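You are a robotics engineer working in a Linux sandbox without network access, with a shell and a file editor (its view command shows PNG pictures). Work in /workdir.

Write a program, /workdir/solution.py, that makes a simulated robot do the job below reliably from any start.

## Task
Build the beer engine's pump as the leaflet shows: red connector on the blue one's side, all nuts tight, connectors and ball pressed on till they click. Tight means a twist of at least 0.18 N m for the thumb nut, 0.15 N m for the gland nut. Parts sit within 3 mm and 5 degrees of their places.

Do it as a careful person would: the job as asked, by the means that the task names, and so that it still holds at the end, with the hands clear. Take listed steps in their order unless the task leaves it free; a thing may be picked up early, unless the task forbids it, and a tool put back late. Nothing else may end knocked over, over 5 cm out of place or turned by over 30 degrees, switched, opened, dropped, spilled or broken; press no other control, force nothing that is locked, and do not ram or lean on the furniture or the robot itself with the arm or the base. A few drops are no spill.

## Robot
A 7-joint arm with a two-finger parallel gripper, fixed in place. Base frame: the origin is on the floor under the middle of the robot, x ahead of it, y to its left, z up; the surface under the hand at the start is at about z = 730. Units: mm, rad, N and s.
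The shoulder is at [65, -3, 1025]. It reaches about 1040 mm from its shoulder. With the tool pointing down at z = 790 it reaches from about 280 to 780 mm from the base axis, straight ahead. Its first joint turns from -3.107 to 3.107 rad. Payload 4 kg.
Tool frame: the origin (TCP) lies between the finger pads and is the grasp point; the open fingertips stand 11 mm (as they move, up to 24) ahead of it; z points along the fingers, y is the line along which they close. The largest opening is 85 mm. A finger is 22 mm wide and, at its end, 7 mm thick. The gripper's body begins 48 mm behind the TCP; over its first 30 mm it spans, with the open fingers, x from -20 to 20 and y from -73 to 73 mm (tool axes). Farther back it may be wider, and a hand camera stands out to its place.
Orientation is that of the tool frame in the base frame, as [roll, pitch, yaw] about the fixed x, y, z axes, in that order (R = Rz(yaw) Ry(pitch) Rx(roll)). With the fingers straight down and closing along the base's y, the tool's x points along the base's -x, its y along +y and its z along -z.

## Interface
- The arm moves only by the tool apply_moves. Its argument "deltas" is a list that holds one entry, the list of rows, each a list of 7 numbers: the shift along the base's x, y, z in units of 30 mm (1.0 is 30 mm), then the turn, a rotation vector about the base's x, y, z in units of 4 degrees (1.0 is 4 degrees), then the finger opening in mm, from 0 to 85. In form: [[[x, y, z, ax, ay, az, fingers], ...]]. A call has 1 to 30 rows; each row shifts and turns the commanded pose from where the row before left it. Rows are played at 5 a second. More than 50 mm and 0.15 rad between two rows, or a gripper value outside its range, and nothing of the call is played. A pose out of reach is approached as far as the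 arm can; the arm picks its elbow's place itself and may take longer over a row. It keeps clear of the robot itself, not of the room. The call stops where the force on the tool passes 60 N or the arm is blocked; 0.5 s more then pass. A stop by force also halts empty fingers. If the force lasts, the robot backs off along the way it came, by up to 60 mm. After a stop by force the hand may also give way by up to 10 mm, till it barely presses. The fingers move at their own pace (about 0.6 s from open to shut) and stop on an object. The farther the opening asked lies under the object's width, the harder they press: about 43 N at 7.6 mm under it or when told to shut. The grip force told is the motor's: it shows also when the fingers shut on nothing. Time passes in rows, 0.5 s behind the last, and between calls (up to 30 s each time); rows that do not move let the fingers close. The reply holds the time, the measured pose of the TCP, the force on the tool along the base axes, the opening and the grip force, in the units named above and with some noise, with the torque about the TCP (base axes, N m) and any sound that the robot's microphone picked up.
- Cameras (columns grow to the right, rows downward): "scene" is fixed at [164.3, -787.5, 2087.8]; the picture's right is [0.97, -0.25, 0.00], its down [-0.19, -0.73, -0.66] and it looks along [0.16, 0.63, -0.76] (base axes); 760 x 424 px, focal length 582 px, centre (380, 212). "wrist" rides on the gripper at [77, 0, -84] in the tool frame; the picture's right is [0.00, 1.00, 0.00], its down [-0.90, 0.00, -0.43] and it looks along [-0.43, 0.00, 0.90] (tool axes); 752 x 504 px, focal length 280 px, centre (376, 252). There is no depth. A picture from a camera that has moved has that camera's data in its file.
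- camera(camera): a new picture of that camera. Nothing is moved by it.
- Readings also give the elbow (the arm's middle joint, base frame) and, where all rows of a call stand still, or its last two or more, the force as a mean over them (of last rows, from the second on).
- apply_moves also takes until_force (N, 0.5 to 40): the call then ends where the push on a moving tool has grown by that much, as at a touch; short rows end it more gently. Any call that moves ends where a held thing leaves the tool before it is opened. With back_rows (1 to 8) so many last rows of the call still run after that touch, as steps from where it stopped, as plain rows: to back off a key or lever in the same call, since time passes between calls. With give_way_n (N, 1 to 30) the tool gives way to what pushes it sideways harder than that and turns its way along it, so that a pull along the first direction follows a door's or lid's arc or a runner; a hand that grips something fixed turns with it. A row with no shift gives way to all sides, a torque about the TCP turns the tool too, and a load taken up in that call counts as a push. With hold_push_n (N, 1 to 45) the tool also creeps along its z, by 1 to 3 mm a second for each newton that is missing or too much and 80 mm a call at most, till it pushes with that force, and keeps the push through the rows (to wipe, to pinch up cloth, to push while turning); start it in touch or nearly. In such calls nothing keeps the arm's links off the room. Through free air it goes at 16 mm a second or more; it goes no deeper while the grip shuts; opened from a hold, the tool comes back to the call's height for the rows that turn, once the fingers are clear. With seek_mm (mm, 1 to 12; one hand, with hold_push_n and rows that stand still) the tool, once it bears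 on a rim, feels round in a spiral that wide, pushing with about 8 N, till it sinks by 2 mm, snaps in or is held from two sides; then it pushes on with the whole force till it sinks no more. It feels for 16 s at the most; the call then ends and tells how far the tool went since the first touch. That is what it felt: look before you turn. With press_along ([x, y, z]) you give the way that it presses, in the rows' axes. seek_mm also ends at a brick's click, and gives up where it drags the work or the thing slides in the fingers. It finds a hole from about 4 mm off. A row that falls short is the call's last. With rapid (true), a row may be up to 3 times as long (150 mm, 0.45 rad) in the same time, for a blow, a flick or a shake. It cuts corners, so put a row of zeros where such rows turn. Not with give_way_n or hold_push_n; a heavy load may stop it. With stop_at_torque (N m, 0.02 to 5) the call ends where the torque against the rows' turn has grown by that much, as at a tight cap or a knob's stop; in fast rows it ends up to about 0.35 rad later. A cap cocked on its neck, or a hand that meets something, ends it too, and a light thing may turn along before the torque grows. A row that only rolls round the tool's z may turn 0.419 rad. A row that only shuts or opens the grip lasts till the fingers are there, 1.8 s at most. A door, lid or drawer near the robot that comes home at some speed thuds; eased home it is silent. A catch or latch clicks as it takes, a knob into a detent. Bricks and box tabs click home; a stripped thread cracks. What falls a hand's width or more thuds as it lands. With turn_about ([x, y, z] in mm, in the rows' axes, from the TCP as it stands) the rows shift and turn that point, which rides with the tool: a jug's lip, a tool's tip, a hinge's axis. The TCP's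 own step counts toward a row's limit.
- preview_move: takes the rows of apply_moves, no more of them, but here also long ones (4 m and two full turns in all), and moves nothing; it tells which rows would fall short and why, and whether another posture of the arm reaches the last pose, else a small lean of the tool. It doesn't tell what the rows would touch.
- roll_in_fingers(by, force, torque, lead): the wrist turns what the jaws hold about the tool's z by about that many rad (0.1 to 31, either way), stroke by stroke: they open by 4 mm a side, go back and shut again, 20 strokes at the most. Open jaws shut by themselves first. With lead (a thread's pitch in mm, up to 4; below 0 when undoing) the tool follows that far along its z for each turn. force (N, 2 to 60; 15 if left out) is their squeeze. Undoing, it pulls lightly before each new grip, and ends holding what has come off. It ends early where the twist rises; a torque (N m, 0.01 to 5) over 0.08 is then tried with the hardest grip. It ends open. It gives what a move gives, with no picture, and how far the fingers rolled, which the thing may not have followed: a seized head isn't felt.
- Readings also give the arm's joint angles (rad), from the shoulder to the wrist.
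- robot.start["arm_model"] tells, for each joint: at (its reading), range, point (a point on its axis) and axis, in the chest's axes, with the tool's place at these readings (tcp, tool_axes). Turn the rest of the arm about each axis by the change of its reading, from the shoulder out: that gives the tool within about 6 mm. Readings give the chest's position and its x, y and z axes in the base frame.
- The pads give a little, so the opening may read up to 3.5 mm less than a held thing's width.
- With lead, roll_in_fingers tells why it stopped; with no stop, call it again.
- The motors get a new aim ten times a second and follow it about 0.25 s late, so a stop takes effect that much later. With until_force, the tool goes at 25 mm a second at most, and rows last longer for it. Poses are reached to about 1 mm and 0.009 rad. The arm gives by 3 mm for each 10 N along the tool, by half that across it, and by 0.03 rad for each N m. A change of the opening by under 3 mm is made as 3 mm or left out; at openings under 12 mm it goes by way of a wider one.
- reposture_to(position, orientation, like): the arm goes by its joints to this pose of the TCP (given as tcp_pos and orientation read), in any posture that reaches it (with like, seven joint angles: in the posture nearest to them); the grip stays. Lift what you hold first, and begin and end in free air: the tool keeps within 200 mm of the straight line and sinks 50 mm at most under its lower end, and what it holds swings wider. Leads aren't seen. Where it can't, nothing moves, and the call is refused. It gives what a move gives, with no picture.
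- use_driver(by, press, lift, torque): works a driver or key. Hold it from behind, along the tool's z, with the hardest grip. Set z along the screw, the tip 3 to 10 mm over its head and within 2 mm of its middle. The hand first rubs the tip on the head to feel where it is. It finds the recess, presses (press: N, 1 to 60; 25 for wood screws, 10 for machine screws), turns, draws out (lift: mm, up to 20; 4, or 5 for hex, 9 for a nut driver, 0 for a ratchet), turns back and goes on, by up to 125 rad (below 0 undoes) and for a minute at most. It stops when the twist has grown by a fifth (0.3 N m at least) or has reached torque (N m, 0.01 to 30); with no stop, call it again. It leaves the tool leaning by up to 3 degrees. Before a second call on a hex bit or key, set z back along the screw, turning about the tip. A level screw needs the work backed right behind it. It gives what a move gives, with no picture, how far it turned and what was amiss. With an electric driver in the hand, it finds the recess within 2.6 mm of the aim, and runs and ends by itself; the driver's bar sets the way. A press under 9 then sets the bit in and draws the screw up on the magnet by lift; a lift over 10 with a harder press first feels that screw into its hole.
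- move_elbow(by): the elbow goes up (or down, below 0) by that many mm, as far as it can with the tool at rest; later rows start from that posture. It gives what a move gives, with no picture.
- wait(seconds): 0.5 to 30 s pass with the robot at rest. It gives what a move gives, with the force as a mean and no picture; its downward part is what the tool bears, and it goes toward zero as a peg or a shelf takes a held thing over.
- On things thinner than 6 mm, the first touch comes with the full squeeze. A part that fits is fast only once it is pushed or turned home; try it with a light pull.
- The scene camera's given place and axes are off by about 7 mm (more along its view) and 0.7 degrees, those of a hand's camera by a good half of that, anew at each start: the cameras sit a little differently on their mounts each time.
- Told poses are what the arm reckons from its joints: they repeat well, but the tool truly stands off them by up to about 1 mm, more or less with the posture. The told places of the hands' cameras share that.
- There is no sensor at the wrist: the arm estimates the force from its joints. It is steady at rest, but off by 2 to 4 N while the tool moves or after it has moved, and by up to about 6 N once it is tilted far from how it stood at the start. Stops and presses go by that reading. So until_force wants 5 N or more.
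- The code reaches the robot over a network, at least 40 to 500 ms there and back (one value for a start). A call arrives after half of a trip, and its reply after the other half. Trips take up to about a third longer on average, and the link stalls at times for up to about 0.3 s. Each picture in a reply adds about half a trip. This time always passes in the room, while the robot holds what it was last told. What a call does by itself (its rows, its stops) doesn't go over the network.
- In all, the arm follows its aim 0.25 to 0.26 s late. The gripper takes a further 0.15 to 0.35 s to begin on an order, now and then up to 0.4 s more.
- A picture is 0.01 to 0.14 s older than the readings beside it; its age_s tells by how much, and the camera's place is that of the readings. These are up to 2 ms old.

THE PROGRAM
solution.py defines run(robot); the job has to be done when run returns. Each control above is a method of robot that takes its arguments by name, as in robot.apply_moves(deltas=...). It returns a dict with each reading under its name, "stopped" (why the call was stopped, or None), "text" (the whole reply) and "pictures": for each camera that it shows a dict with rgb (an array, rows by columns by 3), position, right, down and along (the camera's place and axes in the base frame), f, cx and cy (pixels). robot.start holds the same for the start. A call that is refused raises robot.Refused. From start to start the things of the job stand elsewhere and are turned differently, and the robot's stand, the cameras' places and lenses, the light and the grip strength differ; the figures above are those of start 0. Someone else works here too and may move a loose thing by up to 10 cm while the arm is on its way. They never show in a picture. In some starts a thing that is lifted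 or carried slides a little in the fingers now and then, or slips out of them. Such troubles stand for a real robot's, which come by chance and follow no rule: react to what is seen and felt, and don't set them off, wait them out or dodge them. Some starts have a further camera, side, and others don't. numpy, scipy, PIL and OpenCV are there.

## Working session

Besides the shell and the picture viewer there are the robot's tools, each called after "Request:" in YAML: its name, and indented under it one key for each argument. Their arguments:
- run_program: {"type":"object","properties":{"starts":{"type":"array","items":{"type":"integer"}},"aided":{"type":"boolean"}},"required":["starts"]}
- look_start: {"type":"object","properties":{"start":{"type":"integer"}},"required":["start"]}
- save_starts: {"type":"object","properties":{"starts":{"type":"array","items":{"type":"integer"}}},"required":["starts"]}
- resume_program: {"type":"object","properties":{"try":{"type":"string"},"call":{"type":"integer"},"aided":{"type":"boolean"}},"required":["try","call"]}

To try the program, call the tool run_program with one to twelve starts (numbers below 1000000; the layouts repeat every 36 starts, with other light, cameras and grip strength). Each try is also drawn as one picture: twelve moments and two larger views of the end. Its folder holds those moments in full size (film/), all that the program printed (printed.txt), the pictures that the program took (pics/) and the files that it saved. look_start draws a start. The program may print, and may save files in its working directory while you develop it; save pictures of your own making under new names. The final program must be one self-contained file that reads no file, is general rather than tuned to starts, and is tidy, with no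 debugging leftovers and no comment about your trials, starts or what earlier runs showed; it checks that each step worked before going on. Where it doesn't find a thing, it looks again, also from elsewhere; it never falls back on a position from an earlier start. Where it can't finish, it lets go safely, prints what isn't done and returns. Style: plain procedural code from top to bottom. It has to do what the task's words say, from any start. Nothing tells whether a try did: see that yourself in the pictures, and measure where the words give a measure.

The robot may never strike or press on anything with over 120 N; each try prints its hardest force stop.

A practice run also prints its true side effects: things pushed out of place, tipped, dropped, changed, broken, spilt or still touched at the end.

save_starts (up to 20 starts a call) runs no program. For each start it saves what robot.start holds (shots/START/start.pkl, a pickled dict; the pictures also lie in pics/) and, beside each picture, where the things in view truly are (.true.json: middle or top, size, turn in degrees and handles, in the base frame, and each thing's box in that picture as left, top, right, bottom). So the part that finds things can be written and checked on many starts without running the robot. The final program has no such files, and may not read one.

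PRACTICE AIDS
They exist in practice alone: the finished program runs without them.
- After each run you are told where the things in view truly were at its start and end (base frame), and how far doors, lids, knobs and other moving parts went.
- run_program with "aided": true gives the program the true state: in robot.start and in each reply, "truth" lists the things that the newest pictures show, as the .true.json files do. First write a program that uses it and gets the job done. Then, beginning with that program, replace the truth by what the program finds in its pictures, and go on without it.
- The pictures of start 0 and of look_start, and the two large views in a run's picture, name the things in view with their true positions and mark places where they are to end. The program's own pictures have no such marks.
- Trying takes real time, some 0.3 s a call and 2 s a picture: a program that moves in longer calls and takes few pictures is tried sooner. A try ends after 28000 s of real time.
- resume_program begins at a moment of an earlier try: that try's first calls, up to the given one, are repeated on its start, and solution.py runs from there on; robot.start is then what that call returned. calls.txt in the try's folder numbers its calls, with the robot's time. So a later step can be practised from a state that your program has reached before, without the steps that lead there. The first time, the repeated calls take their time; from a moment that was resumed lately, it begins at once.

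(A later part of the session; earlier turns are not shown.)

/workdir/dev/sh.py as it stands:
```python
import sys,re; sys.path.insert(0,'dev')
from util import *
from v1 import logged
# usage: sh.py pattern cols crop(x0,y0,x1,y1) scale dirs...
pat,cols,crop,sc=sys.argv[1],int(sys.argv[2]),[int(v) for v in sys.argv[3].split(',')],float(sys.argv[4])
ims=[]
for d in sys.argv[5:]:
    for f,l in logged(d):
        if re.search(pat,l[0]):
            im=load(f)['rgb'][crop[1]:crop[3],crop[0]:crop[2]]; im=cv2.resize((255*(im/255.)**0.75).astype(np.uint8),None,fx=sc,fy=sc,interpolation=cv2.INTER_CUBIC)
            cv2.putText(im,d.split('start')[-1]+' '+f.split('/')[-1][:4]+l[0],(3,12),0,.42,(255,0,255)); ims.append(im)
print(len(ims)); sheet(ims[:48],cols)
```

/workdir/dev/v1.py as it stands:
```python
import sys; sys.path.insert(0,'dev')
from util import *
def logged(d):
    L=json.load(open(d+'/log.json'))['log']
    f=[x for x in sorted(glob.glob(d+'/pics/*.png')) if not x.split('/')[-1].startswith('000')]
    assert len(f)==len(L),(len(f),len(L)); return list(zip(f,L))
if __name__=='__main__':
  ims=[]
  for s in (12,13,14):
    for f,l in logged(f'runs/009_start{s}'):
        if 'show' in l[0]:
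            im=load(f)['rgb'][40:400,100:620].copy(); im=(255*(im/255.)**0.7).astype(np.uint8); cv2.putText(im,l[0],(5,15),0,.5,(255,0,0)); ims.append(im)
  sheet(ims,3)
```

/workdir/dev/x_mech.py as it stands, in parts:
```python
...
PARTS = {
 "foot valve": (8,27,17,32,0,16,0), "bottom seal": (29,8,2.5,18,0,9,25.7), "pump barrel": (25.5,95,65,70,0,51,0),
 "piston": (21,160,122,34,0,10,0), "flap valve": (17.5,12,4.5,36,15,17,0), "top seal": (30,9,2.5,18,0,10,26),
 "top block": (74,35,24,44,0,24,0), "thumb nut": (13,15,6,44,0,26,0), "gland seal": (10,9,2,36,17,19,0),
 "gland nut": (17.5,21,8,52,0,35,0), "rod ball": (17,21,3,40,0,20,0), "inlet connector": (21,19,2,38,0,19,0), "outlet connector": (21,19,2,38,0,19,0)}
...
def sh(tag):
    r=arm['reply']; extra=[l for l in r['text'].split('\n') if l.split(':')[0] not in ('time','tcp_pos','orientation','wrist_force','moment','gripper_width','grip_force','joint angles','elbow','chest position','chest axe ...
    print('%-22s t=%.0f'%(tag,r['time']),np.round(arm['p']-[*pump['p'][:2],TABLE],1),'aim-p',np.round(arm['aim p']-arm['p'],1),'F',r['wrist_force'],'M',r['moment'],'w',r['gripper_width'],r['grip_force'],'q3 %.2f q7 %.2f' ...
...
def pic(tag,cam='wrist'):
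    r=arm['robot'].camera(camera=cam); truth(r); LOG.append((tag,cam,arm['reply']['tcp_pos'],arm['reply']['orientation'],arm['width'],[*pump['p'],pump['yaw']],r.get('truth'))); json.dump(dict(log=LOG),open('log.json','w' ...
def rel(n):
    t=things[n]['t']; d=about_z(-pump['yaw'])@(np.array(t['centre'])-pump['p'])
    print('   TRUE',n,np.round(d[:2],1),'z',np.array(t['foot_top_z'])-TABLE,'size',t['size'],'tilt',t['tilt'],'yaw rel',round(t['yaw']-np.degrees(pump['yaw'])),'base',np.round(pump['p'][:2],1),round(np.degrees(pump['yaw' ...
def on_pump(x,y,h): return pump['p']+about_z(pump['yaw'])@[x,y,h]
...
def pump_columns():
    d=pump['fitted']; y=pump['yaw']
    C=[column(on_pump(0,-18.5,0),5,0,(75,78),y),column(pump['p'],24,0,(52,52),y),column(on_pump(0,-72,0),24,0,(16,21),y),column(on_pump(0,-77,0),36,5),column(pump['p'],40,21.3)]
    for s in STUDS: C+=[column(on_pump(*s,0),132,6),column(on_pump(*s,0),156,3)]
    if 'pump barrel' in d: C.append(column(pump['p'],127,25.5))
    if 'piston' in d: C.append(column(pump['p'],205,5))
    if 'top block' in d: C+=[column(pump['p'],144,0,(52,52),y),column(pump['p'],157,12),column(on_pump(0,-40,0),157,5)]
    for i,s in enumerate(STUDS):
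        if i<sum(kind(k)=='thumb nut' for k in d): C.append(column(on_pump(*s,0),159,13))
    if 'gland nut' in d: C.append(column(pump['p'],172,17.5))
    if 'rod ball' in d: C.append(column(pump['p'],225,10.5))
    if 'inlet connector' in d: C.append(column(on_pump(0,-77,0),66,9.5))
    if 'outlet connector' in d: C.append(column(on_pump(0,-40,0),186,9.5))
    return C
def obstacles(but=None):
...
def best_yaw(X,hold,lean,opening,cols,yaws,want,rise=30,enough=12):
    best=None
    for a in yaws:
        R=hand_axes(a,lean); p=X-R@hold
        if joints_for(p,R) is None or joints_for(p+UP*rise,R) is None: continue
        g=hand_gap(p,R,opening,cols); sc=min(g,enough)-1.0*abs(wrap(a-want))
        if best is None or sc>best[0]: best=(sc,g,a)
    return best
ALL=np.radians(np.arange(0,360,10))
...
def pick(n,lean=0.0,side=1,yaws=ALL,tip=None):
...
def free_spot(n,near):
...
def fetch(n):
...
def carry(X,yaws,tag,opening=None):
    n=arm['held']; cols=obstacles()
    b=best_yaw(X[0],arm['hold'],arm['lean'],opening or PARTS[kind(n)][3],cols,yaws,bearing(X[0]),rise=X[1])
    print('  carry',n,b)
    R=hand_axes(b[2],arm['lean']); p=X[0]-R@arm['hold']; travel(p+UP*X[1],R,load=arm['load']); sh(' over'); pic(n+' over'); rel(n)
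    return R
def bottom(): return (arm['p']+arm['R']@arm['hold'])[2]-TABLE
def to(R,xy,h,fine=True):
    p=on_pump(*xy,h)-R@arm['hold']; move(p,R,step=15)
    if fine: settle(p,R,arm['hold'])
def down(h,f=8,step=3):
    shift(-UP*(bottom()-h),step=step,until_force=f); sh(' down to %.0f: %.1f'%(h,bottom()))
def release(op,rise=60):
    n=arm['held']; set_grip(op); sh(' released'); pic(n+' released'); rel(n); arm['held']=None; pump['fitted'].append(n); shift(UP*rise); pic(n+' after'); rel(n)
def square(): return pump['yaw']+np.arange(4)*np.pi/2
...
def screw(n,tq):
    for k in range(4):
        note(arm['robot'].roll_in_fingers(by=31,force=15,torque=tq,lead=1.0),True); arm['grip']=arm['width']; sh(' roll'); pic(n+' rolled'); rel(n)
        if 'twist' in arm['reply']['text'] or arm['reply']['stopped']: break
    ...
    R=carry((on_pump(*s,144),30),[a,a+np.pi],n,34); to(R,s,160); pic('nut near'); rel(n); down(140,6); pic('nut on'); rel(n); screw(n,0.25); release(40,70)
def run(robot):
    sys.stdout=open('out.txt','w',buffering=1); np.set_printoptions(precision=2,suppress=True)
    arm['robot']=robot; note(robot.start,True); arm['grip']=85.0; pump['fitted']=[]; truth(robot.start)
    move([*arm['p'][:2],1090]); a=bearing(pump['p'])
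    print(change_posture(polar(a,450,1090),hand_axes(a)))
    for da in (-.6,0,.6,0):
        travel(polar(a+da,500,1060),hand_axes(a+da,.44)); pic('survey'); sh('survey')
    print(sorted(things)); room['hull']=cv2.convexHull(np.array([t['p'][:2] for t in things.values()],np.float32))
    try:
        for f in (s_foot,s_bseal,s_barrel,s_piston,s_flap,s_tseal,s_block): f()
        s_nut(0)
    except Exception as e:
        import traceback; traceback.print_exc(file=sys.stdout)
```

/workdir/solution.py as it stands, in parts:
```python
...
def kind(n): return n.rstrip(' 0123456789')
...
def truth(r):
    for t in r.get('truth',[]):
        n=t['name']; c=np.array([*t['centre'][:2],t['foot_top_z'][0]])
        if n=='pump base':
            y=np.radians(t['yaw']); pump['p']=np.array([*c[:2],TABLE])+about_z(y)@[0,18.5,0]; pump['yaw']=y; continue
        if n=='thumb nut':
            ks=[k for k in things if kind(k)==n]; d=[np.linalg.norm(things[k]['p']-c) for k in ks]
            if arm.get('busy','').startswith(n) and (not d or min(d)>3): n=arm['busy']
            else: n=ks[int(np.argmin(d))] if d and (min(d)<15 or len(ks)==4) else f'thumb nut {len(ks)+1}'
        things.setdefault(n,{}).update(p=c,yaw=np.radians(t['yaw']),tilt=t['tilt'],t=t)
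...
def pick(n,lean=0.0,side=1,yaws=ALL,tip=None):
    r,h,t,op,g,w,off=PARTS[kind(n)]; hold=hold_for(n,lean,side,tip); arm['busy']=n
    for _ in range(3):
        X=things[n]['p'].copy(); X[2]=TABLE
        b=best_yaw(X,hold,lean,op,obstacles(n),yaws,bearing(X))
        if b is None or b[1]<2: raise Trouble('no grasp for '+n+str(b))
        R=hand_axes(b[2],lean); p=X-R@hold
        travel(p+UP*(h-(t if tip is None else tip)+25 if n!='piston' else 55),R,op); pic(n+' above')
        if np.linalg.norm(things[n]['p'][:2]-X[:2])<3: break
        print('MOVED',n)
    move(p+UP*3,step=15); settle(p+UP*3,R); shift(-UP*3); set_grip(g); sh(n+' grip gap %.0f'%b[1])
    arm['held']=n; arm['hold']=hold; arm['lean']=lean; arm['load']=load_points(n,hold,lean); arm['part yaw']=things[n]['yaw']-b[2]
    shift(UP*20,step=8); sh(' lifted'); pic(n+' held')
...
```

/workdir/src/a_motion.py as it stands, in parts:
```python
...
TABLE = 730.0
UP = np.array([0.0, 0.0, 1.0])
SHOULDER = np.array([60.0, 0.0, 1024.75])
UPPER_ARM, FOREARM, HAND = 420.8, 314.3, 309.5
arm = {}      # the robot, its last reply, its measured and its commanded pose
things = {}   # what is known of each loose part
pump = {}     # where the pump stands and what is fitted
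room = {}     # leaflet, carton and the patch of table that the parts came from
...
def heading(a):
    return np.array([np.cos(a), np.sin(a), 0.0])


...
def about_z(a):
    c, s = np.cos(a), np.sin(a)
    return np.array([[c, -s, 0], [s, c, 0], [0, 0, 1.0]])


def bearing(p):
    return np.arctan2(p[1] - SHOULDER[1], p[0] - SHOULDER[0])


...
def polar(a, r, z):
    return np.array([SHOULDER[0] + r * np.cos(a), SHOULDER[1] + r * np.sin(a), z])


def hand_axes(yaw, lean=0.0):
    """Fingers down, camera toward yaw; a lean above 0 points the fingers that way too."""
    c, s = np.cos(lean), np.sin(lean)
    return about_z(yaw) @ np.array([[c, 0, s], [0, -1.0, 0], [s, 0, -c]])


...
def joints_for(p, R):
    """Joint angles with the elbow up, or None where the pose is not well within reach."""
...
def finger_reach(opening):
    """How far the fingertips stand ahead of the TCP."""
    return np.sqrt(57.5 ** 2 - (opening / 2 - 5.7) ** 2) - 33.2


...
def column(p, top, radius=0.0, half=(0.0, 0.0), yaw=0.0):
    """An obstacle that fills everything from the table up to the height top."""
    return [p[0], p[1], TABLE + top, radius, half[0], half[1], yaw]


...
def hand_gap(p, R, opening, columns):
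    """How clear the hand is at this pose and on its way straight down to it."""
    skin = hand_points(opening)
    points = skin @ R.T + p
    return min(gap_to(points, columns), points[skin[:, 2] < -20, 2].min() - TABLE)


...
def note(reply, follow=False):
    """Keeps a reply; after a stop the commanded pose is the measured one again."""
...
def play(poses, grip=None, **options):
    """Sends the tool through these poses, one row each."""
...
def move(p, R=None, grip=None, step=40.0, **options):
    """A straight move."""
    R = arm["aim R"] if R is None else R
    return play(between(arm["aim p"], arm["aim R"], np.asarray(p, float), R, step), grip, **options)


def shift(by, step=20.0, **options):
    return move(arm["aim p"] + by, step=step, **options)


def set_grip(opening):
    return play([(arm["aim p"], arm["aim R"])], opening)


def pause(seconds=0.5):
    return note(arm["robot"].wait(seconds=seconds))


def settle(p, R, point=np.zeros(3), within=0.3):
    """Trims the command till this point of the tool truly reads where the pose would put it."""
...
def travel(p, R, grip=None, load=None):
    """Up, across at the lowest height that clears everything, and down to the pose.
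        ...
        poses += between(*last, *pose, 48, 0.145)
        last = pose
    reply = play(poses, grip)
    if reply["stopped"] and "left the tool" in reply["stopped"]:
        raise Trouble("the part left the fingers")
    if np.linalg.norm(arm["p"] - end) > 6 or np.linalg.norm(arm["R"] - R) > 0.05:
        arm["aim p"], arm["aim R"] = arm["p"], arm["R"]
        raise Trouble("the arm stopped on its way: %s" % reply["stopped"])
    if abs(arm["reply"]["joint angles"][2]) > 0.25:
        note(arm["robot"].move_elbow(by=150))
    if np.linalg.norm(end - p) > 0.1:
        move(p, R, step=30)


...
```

View /tmp/a.png

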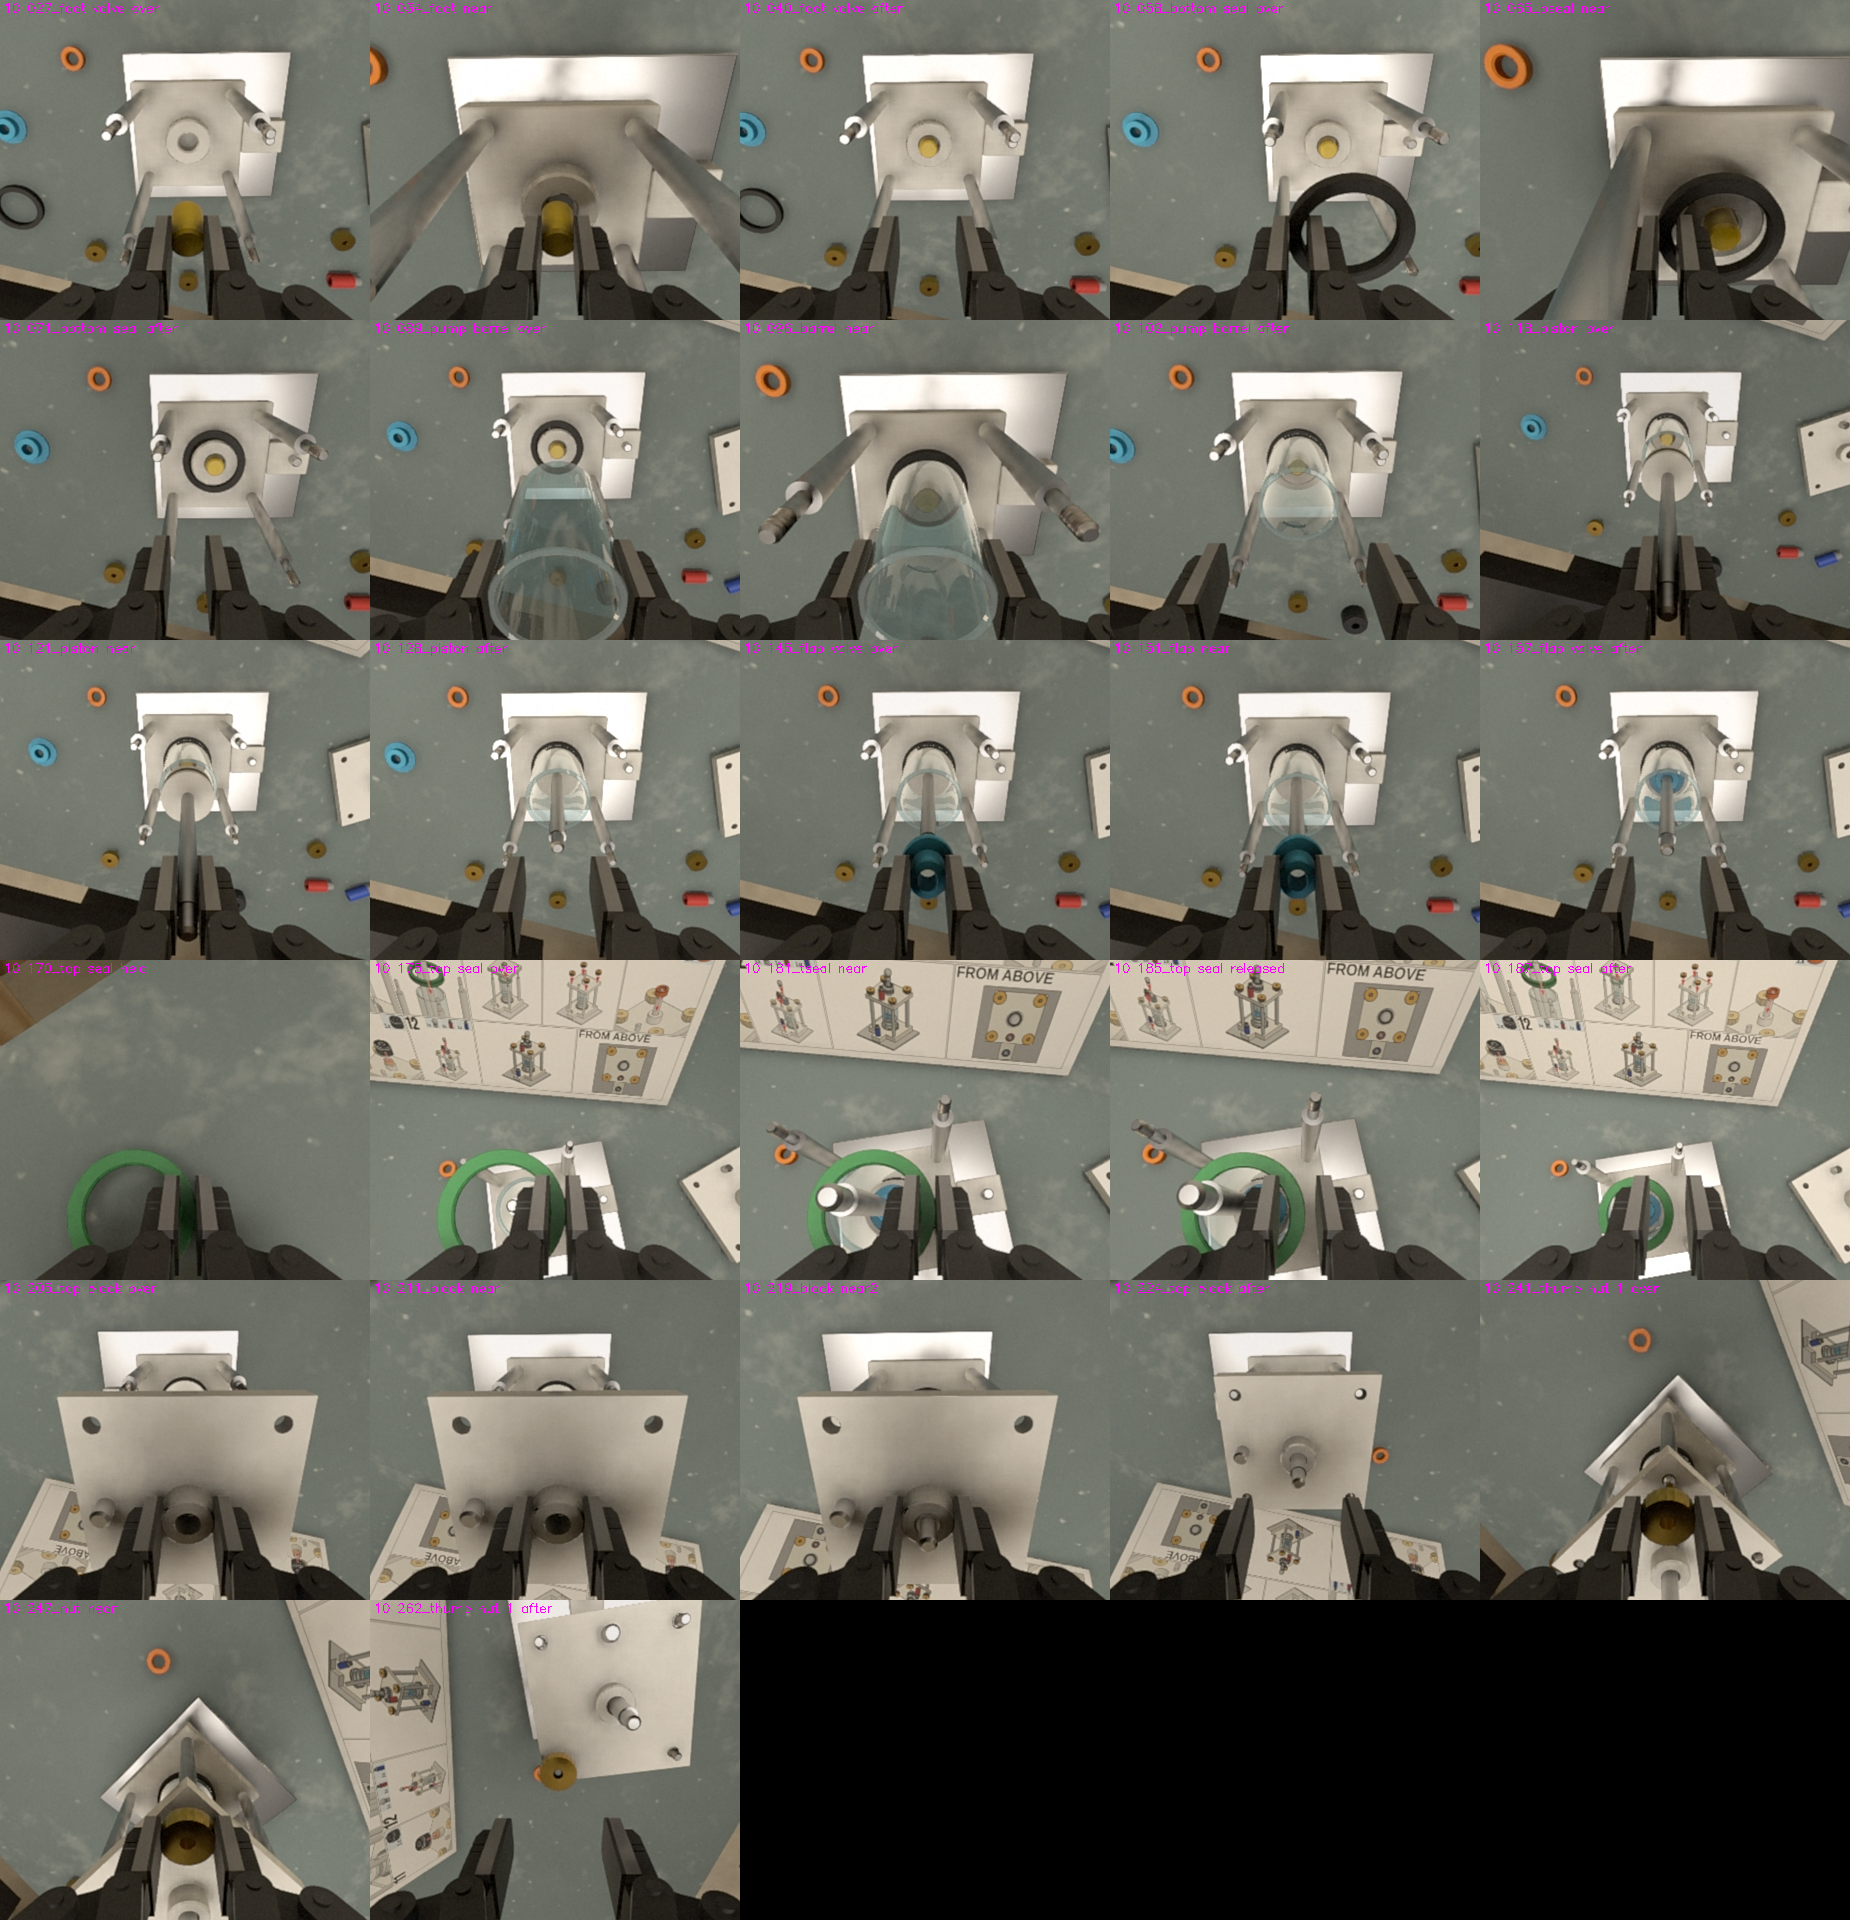

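```bash
cd /workdir; python - <<'E'
s=open('dev/x_mech.py').read()
s=s.replace("'chest axes','truth')]","'chest axes','truth','mean force','joints allow a turn about the tool\\'s z of')]")
s=s.replace("C=[column(on_pump(0,-18.5,0),5,0,(75,78),y),column(pump['p'],24,0,(52,52),y),column(on_pump(0,-72,0),24,0,(16,21),y),column(on_pump(0,-77,0),36,5),column(pump['p'],40,21.3)]","C=[column(on_pump(0,-18.5,0),5,0,(75,78),y),column(pump['p'],26,0,(52,52),y),column(on_pump(0,-72,0),26,0,(16,21),y),column(on_pump(0,-77,0),38,5),column(pump['p'],41,21.3)]")
s=s.replace("205,5)","200,5)").replace("127,25.5","129,25.5")
i=s.index('def run(robot)')
s=s[:i]+'''
def s_gseal():
    n='gland seal'; fetch(n); pick(n); R=carry((on_pump(0,0,158),55),ALL,n); c=about_z(-pump['yaw'])@(things['piston']['p']-pump['p'])
    to(R,c[:2],204); pic('gseal near'); rel(n); down(150,6); release(30,60)
def s_gnut():
    n='gland nut'; fetch(n); pick(n); R=carry((on_pump(0,0,150),65),ALL,n); c=about_z(-pump['yaw'])@(things['piston']['p']-pump['p'])
    to(R,c[:2],204); pic('gnut near'); rel(n); down(140,6); pic('gnut on'); rel(n); screw(n,0.25); release(50,60)
def stand(n):
    L=40 if 'conn' in n else 33; op=38; w=19 if 'conn' in n else 20
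    def lying_hold(lean):
        up=np.array([np.sin(lean),0,-np.cos(lean)]); fw=np.array([np.cos(lean),0,np.sin(lean)])
        pad=np.array([-11*np.sign(lean)*0.3,0,finger_reach(w)-5.0-1.5*np.cos(lean)]) 
        return pad,fw
    for k in range(3):
        X=things[n]['p'].copy(); X[2]=TABLE+w/2; top=things[n]['yaw']-np.pi/2; arm['busy']=n
        lean=0.9; off=6 if 'conn' in n else 6.2   # grasp point toward the top end
        G=X+heading(top)*off; pad,fw=lying_hold(lean); R=hand_axes(top+np.pi,lean); p=G-R@pad
        ok=joints_for(p,R) is not None and joints_for(p+UP*40,R) is not None; g=hand_gap(p,R,op,obstacles(n)); print('stand',n,X,ok,g)
        if ok and g>5:
            travel(p+UP*35,R,op); pic(n+' above'); move(p+UP*3,step=15); settle(p+UP*3,R); shift(-UP*3); set_grip(0); sh('grip'); arm['held']=n
            arm['hold']=pad+fw*(L/2+off); arm['lean']=lean-np.pi/2; arm['load']=arm['hold'][None]; shift(UP*70,step=15); pic(n+' held')
            Y=free_spot(n,X); b=best_yaw(Y,arm['hold'],arm['lean'],op,obstacles(n),ALL,bearing(Y)+np.pi); print(Y,b)
            R=hand_axes(b[2],arm['lean']); p=Y-R@arm['hold']; travel(p+UP*25,R,load=arm['load']); pic(n+' upright'); print(things[n]['t']); move(p+UP*5,step=10); down(-3,6,2); set_grip(op); arm['held']=None; shift(UP*50); pic(n+' stood'); print(things[n]['t'])
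            things[n]['upright']=True; return
        for lean in (0,0.3,0.5,0.7):
            pad,fw=lying_hold(lean); best=None
            for a in (top,top+np.pi):
                R=hand_axes(a,lean); p=X-R@pad
                if joints_for(p,R) is not None and joints_for(p+UP*40,R) is not None: best=(a,R,p)
            if best: break
        a,R,p=best; travel(p+UP*35,R,op); pic(n+' above'); move(p+UP*3,step=15); settle(p+UP*3,R); shift(-UP*3); set_grip(0); sh('grip'); arm['held']=n; shift(UP*20)
        Y=free_spot(n,polar(bearing(X),600,TABLE))+UP*w/2; R=hand_axes(bearing(Y)+np.pi+(a-top)+(0.9 if abs(a-top)<1 else 0),lean); p=Y-R@pad
        travel(p+UP*20,R); move(p,step=5); set_grip(op); arm['held']=None; shift(UP*50); pic(n+' turned'); print(things[n]['t'])
def press_on(n,xy,h,yaws,lean=0.0):
    stand(n); L=40 if 'conn' in n else 33
    PARTS[n]=(10,L,L-20,38,0,19,0); pick(n,lean); R=carry((on_pump(*xy,h-12),40),yaws,n,30); to(R,xy,h+4); pic(n+' near'); rel(n); down(h-16,8,2); pic(n+' on'); rel(n)
    for f in (15,25,35):
        play([(arm['aim p'],arm['aim R'])]*6,hold_push_n=f,press_along=[0,0,-1]); sh('press %d: %.1f'%(f,bottom())); pic(n+' pressed'); rel(n)
    release(32,50)
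def run(robot):
    sys.stdout=open('out.txt','w',buffering=1); np.set_printoptions(precision=2,suppress=True)
    arm['robot']=robot; note(robot.start,True); arm['grip']=50.0; pump['fitted']=['foot valve','bottom seal','pump barrel','piston','flap valve','top seal','top block','thumb nut 1']
    things['thumb nut 1']=dict(p=np.array([527,10,874.])); pump['p']=np.array([502,-39.5,730]); pump['yaw']=np.radians(19)
    move([*arm['p'][:2],1060]); a=bearing(pump['p'])
    for da in (0,-.6):
        travel(polar(a+da,500,1060),hand_axes(a+da,.44)); pic('survey'); sh('survey')
    pic('scene','scene')
    print(sorted(things)); room['hull']=cv2.convexHull(np.array([t['p'][:2] for t in things.values()]+[[350,300],[600,300]],np.float32))
    try:
        s_gseal(); s_gnut()
        press_on('inlet connector',(0,-77),38,[pump['yaw']-np.pi/2],-0.2)
        press_on('outlet connector',(0,-40),157,[pump['yaw']-np.pi/2,pump['yaw']+np.pi/2])
        press_on('rod ball',(about_z(-pump['yaw'])@(things['piston']['p']-pump['p']))[:2],200,square())
    except Exception as e:
        import traceback; traceback.print_exc(file=sys.stdout)
'''
open('dev/x_mech2.py','w').write(s)
E
cat src/a_motion.py dev/x_mech2.py > solution.py; python -c "import solution"
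```

```text
(no output)
```

Request:
resume_program:
  try: "013_start10"
  call: 226
  aided: true

```text
start 10: the program ran to its end; ended at 492 s after 20 calls; force stops 0; side effects: eng packing is still touched; picture: runs/014_start10/film.png
truly, at the start (base frame, mm): pump base middle [508.0, -57.0, 808.0], turned 19.0 degrees; foot valve middle [374.0, -81.0, 743.0], turned -80.0 degrees; bottom seal middle [352.0, 119.0, 734.0], turned 53.0 degrees; pump barrel middle [431.0, 271.0, 777.0], turned 2.0 degrees; piston middle [534.0, 397.0, 810.0], turned 127.0 degrees; flap valve middle [447.0, 136.0, 736.0], turned 30.0 degrees; top seal middle [405.0, 407.0, 734.0], turned -157.0 degrees; top block middle [557.0, -278.0, 747.0], turned 128.0 degrees; gland seal middle [534.0, 82.0, 734.0], turned -26.0 degrees; thumb nut middle [322.0, 19.0, 737.0], turned -14.0 degrees; thumb nut middle [312.0, -106.0, 737.0], turned 93.0 degrees; thumb nut middle [436.0, -263.0, 737.0], turned -77.0 degrees; thumb nut middle [566.0, -462.0, 737.0], turned 19.0 degrees; gland nut middle [309.0, -188.0, 741.0], turned -92.0 degrees; rod ball middle [627.0, -417.0, 739.0], turned 158.0 degrees; inlet connector middle [390.0, -369.0, 739.0], turned 44.0 degrees
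truly, at the end (base frame, mm): pump base middle [508.0, -57.0, 808.0], turned 19.0 degrees; bottom seal middle [501.0, -40.0, 760.0], turned 54.0 degrees; pump barrel middle [501.0, -40.0, 811.0], turned -18.0 degrees; piston middle [501.0, -41.0, 851.0], turned 107.0 degrees; flap valve middle [501.0, -41.0, 799.0], turned 38.0 degrees; top block middle [501.0, -40.0, 871.0], turned 19.0 degrees; gland seal middle [534.0, 82.0, 740.0], turned -23.0 degrees; thumb nut middle [527.0, 10.0, 882.0], turned 26.0 degrees; thumb nut middle [312.0, -106.0, 737.0], turned 93.0 degrees; thumb nut middle [436.0, -263.0, 737.0], turned -77.0 degrees; thumb nut middle [566.0, -462.0, 737.0], turned 19.0 degrees; gland nut middle [309.0, -188.0, 741.0], turned -92.0 degrees; rod ball middle [627.0, -417.0, 739.0], turned 158.0 degrees; inlet connector middle [390.0, -369.0, 739.0], turned 44.0 degrees; outlet connector middle [380.0, -301.0, 739.0], turned 18.0 degrees; leaflet middle [748.0, 31.0, 863.0], turned -86.0 degrees
```

```bash
cd /workdir; cut -c1-330 runs/014_start10/out.txt
```

```text
survey                 t=471 [ 57.   -5.  329.5] aim-p [-1.  -0.   0.5] F [1.5, 2.0, -0.4] M [-0.51, 0.13, -0.05] w 50.4 0.3 q3 0.21 q7 0.06 
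survey                 t=476 [ -55.8 -278.4  329.4] aim-p [-0.3 -0.   0.6] F [1.1, 2.3, 0.8] M [-0.47, 0.18, -0.03] w 50.4 0.0 q3 0.47 q7 0.13 ['out of reach, approached as far as the arm can: row 1']
['bottom seal', 'flap valve', 'foot valve', 'gland nut', 'gland seal', 'inlet connector', 'outlet connector', 'piston', 'pump barrel', 'rod ball', 'thumb nut 1', 'thumb nut 2', 'thumb nut 3', 'thumb nut 4', 'top block', 'top seal']
gland seal grip gap 7  t=491 [ 32.  121.7  26.9] aim-p [-0.6  0.1 -0. ] F [1.9, 1.3, 0.5] M [-0.13, 0.23, 0.08] w 12.8 32.3 q3 0.27 q7 -0.94 
 lifted                t=492 [ 32.  121.4  32.1] aim-p [0. 0. 0.] F [1.1, 1.3, 0.0] M [-0.24, 0.06, 0.08] w 18.4 3.4 q3 0.27 q7 -0.94 ['stopped in row 1: the held thing left the tool; the commanded pose is now the measured one']
Traceback (most recent call last):
  File "solution.py", line 479, in run
    s_gseal(); s_gnut()
    ~~~~~~~^^
  File "solution.py", line 432, in s_gseal
    n='gland seal'; fetch(n); pick(n); R=carry((on_pump(0,0,158),55),ALL,n); c=about_z(-pump['yaw'])@(things['piston']['p']-pump['p'])
                                         ~~~~~^^^^^^^^^^^^^^^^^^^^^^^^^^^^^
  File "solution.py", line 387, in carry
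    n=arm['held']; cols=obstacles()
                        ~~~~~~~~~^^
  File "solution.py", line 326, in obstacles
    r,h=PARTS[kind(n)][:2]
        ~~~~~^^^^^^^^^
KeyError: 'leaflet'
```

```bash
cd /workdir; python - <<'E'
s=open('dev/x_mech2.py').read()
s=s.replace("        if n=='thumb nut':\n","        if kind(n) not in PARTS: print('OTHER',t) if n not in room else 0; room[n]=t; continue\n        if n=='thumb nut':\n")
s=s.replace("shift(-UP*3); set_grip(g); sh(n+' grip gap","shift(-UP*3)\n    if g: set_grip(g+7); sh('pre')\n    set_grip(g); sh('first'); pause(); sh(n+' grip gap")
open('dev/x_mech2.py','w').write(s)
s=open('src/a_motion.py').read()
s=s.replace("""    if abs(arm["reply"]["joint angles"][2]) > 0.25:
        note(arm["robot"].move_elbow(by=150))
""","""    sag = SHOULDER[2] + UPPER_ARM * np.cos(joints_for(end, R)[1]) - arm["reply"]["elbow"][2]
    if sag > 25:
        note(arm["robot"].move_elbow(by=float(sag)))
""")
open('src/a_motion.py','w').write(s)
E
cat src/a_motion.py dev/x_mech2.py > solution.py; python -c "import solution"
```

```text
(no output)
```

Request:
resume_program:
  try: "013_start10"
  call: 226
  aided: true

```text
start 10: the program ran to its end; ended at 772 s after 155 calls; force stops 0; side effects: none; picture: runs/015_start10/film.png
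truly, at the start (base frame, mm): pump base middle [508.0, -57.0, 808.0], turned 19.0 degrees; foot valve middle [374.0, -81.0, 743.0], turned -80.0 degrees; bottom seal middle [352.0, 119.0, 734.0], turned 53.0 degrees; pump barrel middle [431.0, 271.0, 777.0], turned 2.0 degrees; piston middle [534.0, 397.0, 810.0], turned 127.0 degrees; flap valve middle [447.0, 136.0, 736.0], turned 30.0 degrees; top seal middle [405.0, 407.0, 734.0], turned -157.0 degrees; top block middle [557.0, -278.0, 747.0], turned 128.0 degrees; gland seal middle [534.0, 82.0, 734.0], turned -26.0 degrees; thumb nut middle [322.0, 19.0, 737.0], turned -14.0 degrees; thumb nut middle [312.0, -106.0, 737.0], turned 93.0 degrees; thumb nut middle [436.0, -263.0, 737.0], turned -77.0 degrees; thumb nut middle [566.0, -462.0, 737.0], turned 19.0 degrees; gland nut middle [309.0, -188.0, 741.0], turned -92.0 degrees; rod ball middle [627.0, -417.0, 739.0], turned 158.0 degrees; inlet connector middle [390.0, -369.0, 739.0], turned 44.0 degrees
truly, at the end (base frame, mm): pump base middle [508.0, -57.0, 808.0], turned 19.0 degrees; bottom seal middle [501.0, -40.0, 760.0], turned 54.0 degrees; pump barrel middle [501.0, -40.0, 811.0], turned -18.0 degrees; piston middle [501.0, -41.0, 851.0], turned 107.0 degrees; flap valve middle [501.0, -41.0, 799.0], turned 38.0 degrees; top block middle [501.0, -40.0, 871.0], turned 19.0 degrees; thumb nut middle [527.0, 10.0, 882.0], turned 26.0 degrees; thumb nut middle [312.0, -106.0, 737.0], turned 93.0 degrees; thumb nut middle [436.0, -263.0, 737.0], turned -77.0 degrees; thumb nut middle [566.0, -462.0, 737.0], turned 19.0 degrees; gland nut middle [501.0, -40.0, 891.0], turned -83.0 degrees; rod ball middle [627.0, -417.0, 739.0], turned 158.0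 degrees; inlet connector middle [527.0, -112.0, 776.0], turned -1.0 degrees; outlet connector middle [380.0, -301.0, 739.0], turned 18.0 degrees
```

```bash
cd /workdir; cut -c1-330 runs/015_start10/out.txt | sed 's/ base \[.*//'
```

```text
OTHER {'name': 'leaflet', 'centre': [748.0, 31.0, 863.0], 'size': [420.0, 193.0, 265.0], 'yaw': -86.0, 'tilt': 0, 'foot_top_z': [730.0, 995.0]}
survey                 t=471 [ 57.   -5.  329.5] aim-p [-1.  -0.   0.5] F [1.5, 2.0, -0.4] M [-0.51, 0.13, -0.05] w 50.4 0.3 q3 0.21 q7 0.06 
survey                 t=474 [ -55.9 -278.8  329.2] aim-p [-0.2  0.4  0.8] F [0.8, 2.1, 0.5] M [-0.48, 0.13, -0.01] w 50.4 0.1 q3 0.47 q7 0.14 
['bottom seal', 'flap valve', 'gland nut', 'gland seal', 'inlet connector', 'outlet connector', 'piston', 'pump barrel', 'rod ball', 'thumb nut 1', 'thumb nut 2', 'thumb nut 3', 'thumb nut 4', 'top block']
pre                    t=488 [ 32.5 121.3  26. ] aim-p [-0.3  0.   0.2] F [1.6, 0.9, 0.1] M [-0.44, 0.26, 0.1] w 24.5 0.2 q3 0.26 q7 -0.93 
first                  t=490 [ 32.5 121.3  26. ] aim-p [-0.3  0.   0.2] F [1.4, 1.0, 0.2] M [-0.44, 0.24, 0.07] w 15.7 24.2 q3 0.26 q7 -0.93 
gland seal grip gap 7  t=491 [ 32.5 121.3  26. ] aim-p [-0.3  0.   0.2] F [1.5, 0.9, -0.2] M [-0.44, 0.26, 0.1] w 18.0 3.3 q3 0.26 q7 -0.93 
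 lifted                t=492 [ 32.3 121.1  31.5] aim-p [0. 0. 0.] F [0.6, 1.3, -0.4] M [-0.48, 0.05, 0.06] w 18.0 3.7 q3 0.26 q7 -0.93 ['stopped in row 1: the held thing left the tool; the commanded pose is now the measured one']
  carry gland seal (np.float64(7.118646061569057), 7.204026879513519, np.float64(6.1086523819801535))
 over                  t=497 [  0.4   0.1 238.8] aim-p [-0.4 -0.1  0.4] F [0.2, 2.6, 0.2] M [-0.44, 0.03, 0.12] w 18.0 3.6 q3 0.20 q7 0.00 
   TRUE gland seal [0.2 0.5] z [213. 222.] size [20.0, 20.0, 9.0] tilt 1 yaw rel 8
   TRUE gland seal [-2.4 -0.8] z [203. 213.] size [20.0, 20.0, 9.0] tilt 1 yaw rel 8
 down to 150: 158.0    t=507 [ -0.4  -1.4 184.2] aim-p [0. 0. 0.] F [1.6, 2.0, 1.6] M [-0.54, 0.05, 0.17] w 19.6 13.1 q3 0.19 q7 0.02 ["stopped in row 18: the force on the tool changed by as much as was asked; the commanded pose now lies on the row's line, as far along as the tool got"]
 released              t=508 [ -0.5  -1.4 184.2] aim-p [0.1 0.  0. ] F [1.6, 1.9, 1.0] M [-0.52, 0.07, 0.18] w 30.1 0.0 q3 0.19 q7 0.02 
   TRUE gland seal [-1.4 -1.1] z [158. 168.] size [20.0, 20.0, 9.0] tilt 0 yaw rel 8
   TRUE gland seal [-1.4 -1.1] z [158. 168.] size [20.0, 20.0, 9.0] tilt 0 yaw rel 8
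first                  t=524 [-192.9 -148.6   30.7] aim-p [0.1 0.  0.1] F [1.7, 2.1, 0.4] M [-0.61, 0.32, 0.01] w 34.4 43.5 q3 0.19 q7 0.34 
gland nut grip gap 33  t=525 [-192.9 -148.6   30.7] aim-p [0.1 0.  0.1] F [1.6, 2.1, 0.3] M [-0.6, 0.3, 0.01] w 34.4 43.0 q3 0.19 q7 0.34 
 lifted                t=526 [-192.9 -148.3   51.2] aim-p [ 0.1 -0.3 -0.4] F [1.9, 1.9, -0.7] M [-0.51, 0.27, -0.19] w 34.4 43.3 q3 0.24 q7 0.31 
  carry gland nut (np.float64(6.9441131363696265), 7.2040268795135205, np.float64(5.934119456780721))
 over                  t=532 [ -0.8   0.3 245.6] aim-p [ 0.8 -0.3  0.5] F [2.3, 3.2, 0.4] M [-0.56, 0.29, 0.06] w 34.4 42.5 q3 0.25 q7 -0.15 
   TRUE gland nut [-0.8  0.8] z [215. 236.] size [35.0, 35.0, 21.0] tilt 0 yaw rel -90
   TRUE gland nut [-2.4 -0.8] z [204. 225.] size [35.0, 35.0, 21.0] tilt 0 yaw rel -90
 down to 140: 154.4    t=542 [ -0.6  -1.  185.5] aim-p [0. 0. 0.] F [2.2, 1.4, 1.5] M [-0.42, 0.11, 0.12] w 34.4 42.7 q3 0.24 q7 -0.13 ["stopped in row 20: the force on the tool changed by as much as was asked; the commanded pose now lies on the row's line, as far along as the tool got"]
   TRUE gland nut [-1.1 -0.1] z [155. 176.] size [35.0, 35.0, 21.0] tilt 0 yaw rel -89
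 roll                  t=607 [ -1.   -0.8 182.4] aim-p [0. 0. 0.] F [0.3, 2.2, 0.3] M [-0.33, -0.02, 0.01] w 51.1 0.0 q3 1.23 q7 -3.06 ['fingers rolled: 16.057', 'strokes: 6']
   TRUE gland nut [-1.1 -0.1] z [151. 172.] size [35.0, 35.0, 21.0] tilt 0 yaw rel 72
 roll                  t=634 [ -0.8  -1.1 182.3] aim-p [0. 0. 0.] F [1.7, 2.7, 0.1] M [-0.5, 0.22, -0.03] w 50.8 0.1 q3 0.90 q7 -2.16 ['fingers rolled: 2.496', 'strokes: 3', 'stopped: the twist at the wrist rose to the torque asked for']
   TRUE gland nut [-1.1 -0.1] z [150. 171.] size [35.0, 35.0, 21.0] tilt 0 yaw rel -102
 released              t=635 [ -0.8  -1.2 182.2] aim-p [0.  0.1 0.1] F [1.8, 2.7, -0.1] M [-0.52, 0.22, -0.05] w 50.8 0.0 q3 0.90 q7 -2.16 
   TRUE gland nut [-1.1 -0.1] z [150. 171.] size [35.0, 35.0, 21.0] tilt 0 yaw rel -102
   TRUE gland nut [-1.1 -0.1] z [150. 171.] size [35.0, 35.0, 21.0] tilt 0 yaw rel -102
stand inlet connector [ 390.  -369.   739.5] False 20.226847744150177
grip                   t=652 [-111.7 -329.6   27.5] aim-p [-0.3 -0.1  0.4] F [1.6, 1.9, 0.7] M [-0.52, 0.3, 0.02] w 18.7 42.8 q3 0.36 q7 0.38 
OTHER {'name': 'pump spares carton', 'centre': [850.0, -490.0, 780.0], 'size': [200.0, 130.0, 100.0], 'yaw': -97.0, 'tilt': 0, 'foot_top_z': [730.0, 830.0]}
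{'name': 'inlet connector', 'centre': [467.0, -400.0, 739.0], 'size': [19.0, 18.0, 40.0], 'yaw': -83.0, 'tilt': 90, 'foot_top_z': [730.0, 748.0]}
stand inlet connector [ 467.  -400.   739.5] False 20.226847744150177
grip                   t=680 [ -34.7 -360.7   27.2] aim-p [ 0.9  0.5 -0.2] F [1.3, 1.8, 0.2] M [-0.43, -0.01, 0.01] w 18.7 42.5 q3 -0.44 q7 0.56 
{'name': 'inlet connector', 'centre': [487.0, -405.0, 739.0], 'size': [19.0, 18.0, 40.0], 'yaw': -133.0, 'tilt': 90, 'foot_top_z': [730.0, 748.0]}
stand inlet connector [ 487.  -405.   739.5] True 15.910917518461892
grip                   t=698 [ -28.3 -352.9   23.5] aim-p [1.2 0.2 0.1] F [-0.6, 2.3, 0.7] M [-0.48, 0.04, -0.08] w 18.7 43.4 q3 0.13 q7 -0.13 
[ 487.93 -406.17  730.  ] (np.float64(11.712124482701709), 21.554236502126923, np.float64(2.0943951023931953))
{'name': 'inlet connector', 'centre': [485.0, -405.0, 775.0], 'size': [19.0, 18.0, 40.0], 'yaw': 28.0, 'tilt': 1, 'foot_top_z': [755.0, 796.0]}
 down to -3: 0.3       t=718 [ -24.1 -352.6   38.5] aim-p [0. 0. 0.] F [0.4, 2.1, 0.6] M [-0.4, 0.03, 0.09] w 18.7 42.4 q3 0.64 q7 -1.00 ["stopped in row 5: the force on the tool changed by as much as was asked; the commanded pose now lies on the row's line, as far along as the tool got"]
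{'name': 'inlet connector', 'centre': [485.0, -405.0, 750.0], 'size': [19.0, 18.0, 40.0], 'yaw': 28.0, 'tilt': 0, 'foot_top_z': [730.0, 770.0]}
first                  t=737 [ -16.5 -366.2   46.2] aim-p [ 0.5  1.5 -0.9] F [2.2, 2.4, 0.9] M [-0.55, 0.22, 0.19] w 18.4 43.4 q3 0.12 q7 0.12 
inlet connector grip gap 62 t=738 [ -16.6 -366.2   46.2] aim-p [ 0.6  1.5 -0.9] F [2.3, 2.5, 1.1] M [-0.53, 0.23, 0.17] w 18.4 42.9 q3 0.12 q7 0.12 
 lifted                t=739 [ -16.7 -365.7   66.9] aim-p [ 0.7  1.  -1.6] F [1.4, 2.3, -1.4] M [-0.61, 0.22, 0.2] w 18.4 42.8 q3 0.12 q7 0.12 
  carry inlet connector (np.float64(5.046589567248601), 6.049779247342967, np.float64(-1.239183768915974))
 over                  t=744 [ 24.4 -74.1 113.1] aim-p [ 0.8  0.8 -1.2] F [2.2, 3.1, 0.5] M [-0.68, 0.22, 0.09] w 18.4 42.6 q3 0.17 q7 -0.69 
   TRUE inlet connector [ -0.9 -76.4] z [ 67. 107.] size [19.0, 18.0, 40.0] tilt 0 yaw rel -22
   TRUE inlet connector [  0.4 -75.7] z [42. 82.] size [19.0, 18.0, 40.0] tilt 0 yaw rel -21
 down to 22: 31.3      t=752 [ 25.2 -73.7  77.2] aim-p [0. 0. 0.] F [3.0, 2.0, 1.0] M [-0.81, 0.36, 0.25] w 18.4 42.4 q3 0.15 q7 -0.67 ["stopped in row 10: the force on the tool changed by as much as was asked; the commanded pose now lies on the row's line, as far along as the tool got"]
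   TRUE inlet connector [  0.1 -76.7] z [31. 71.] size [19.0, 18.0, 40.0] tilt 0 yaw rel -21
press 15: 30.0         t=754 [ 25.3 -73.7  75.9] aim-p [0. 0. 0.] F [-0.4, 2.9, 15.2] M [-0.82, 0.45, 0.25] w 18.4 42.8 q3 0.15 q7 -0.66 
   TRUE inlet connector [  0.1 -76.7] z [30. 70.] size [19.0, 18.0, 40.0] tilt 0 yaw rel -21
press 25: 25.9         t=756 [ 25.4 -73.8  71.8] aim-p [0. 0. 0.] F [-3.3, 3.6, 25.9] M [-0.74, 0.57, 0.21] w 18.4 42.8 q3 0.15 q7 -0.66 ['heard: snap']
   TRUE inlet connector [  0.1 -76.7] z [26. 66.] size [19.0, 18.0, 40.0] tilt 0 yaw rel -21
press 35: 21.3         t=759 [ 25.6 -74.3  67.2] aim-p [0. 0. 0.] F [-6.3, 3.5, 32.0] M [-0.78, 0.56, 0.18] w 18.4 43.0 q3 0.15 q7 -0.66 
   TRUE inlet connector [  0.1 -76.7] z [26. 66.] size [19.0, 18.0, 40.0] tilt 0 yaw rel -20
 released              t=761 [ 25.6 -74.4  67.3] aim-p [ 0.   0.1 -0.1] F [1.6, 3.0, 0.7] M [-0.78, 0.28, 0.23] w 32.0 0.0 q3 0.15 q7 -0.66 
   TRUE inlet connector [  0.1 -76.7] z [26. 66.] size [19.0, 18.0, 40.0] tilt 0 yaw rel -20
   TRUE inlet connector [  0.1 -76.7] z [26. 66.] size [19.0, 18.0, 40.0] tilt 0 yaw rel -20
stand outlet connector [ 380.  -301.   739.5] False 20.226847744150177
Traceback (most recent call last):
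  File "solution.py", line 485, in run
    press_on('outlet connector',(0,-40),157,[pump['yaw']-np.pi/2,pump['yaw']+np.pi/2])
    ~~~~~~~~^^^^^^^^^^^^^^^^^^^^^^^^^^^^^^^^^^^^^^^^^^^^^^^^^^^^^^^^^^^^^^^^^^^^^^^^^^
  File "solution.py", line 468, in press_on
    stand(n); L=40 if 'conn' in n else 33
    ~~~~~^^^
  File "solution.py", line 464, in stand
    a,R,p=best; travel(p+UP*35,R,op); pic(n+' above'); move(p+UP*3,step=15); settle(p+UP*3,R); shift(-UP*3); set_grip(0); sh('grip'); arm['held']=n; shift(UP*20)
                ~~~~~~^^^^^^^^^^^^^^
  File "solution.py", line 265, in travel
    raise Trouble("the arm stopped on its way: %s" % reply["stopped"])
<run_path>.Trouble: the arm stopped on its way: None
```

```bash
cd /workdir; tail -5 runs/015_start10/calls.txt; ls runs/015_start10 runs/015_start10/film; python dev/sh.py 'gseal near|gland|inlet' 5 190,70,560,390 1 runs/015_start10
```

```text
377 761.7 s camera
378 763.0 s apply_moves
379 763.2 s camera
380 770.1 s apply_moves
381 771.4 s apply_moves
runs/015_start10:
calls.txt
film
film.png
log.json
out.txt
pics
printed.txt
solution.py

runs/015_start10/film:
00_464s.png
01_475s.png
02_500s.png
03_500s.png
04_531s.png
05_607s.png
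06_642s.png
07_676s.png
08_714s.png
09_714s.png
10_752s.png
11_772s.png
31
```

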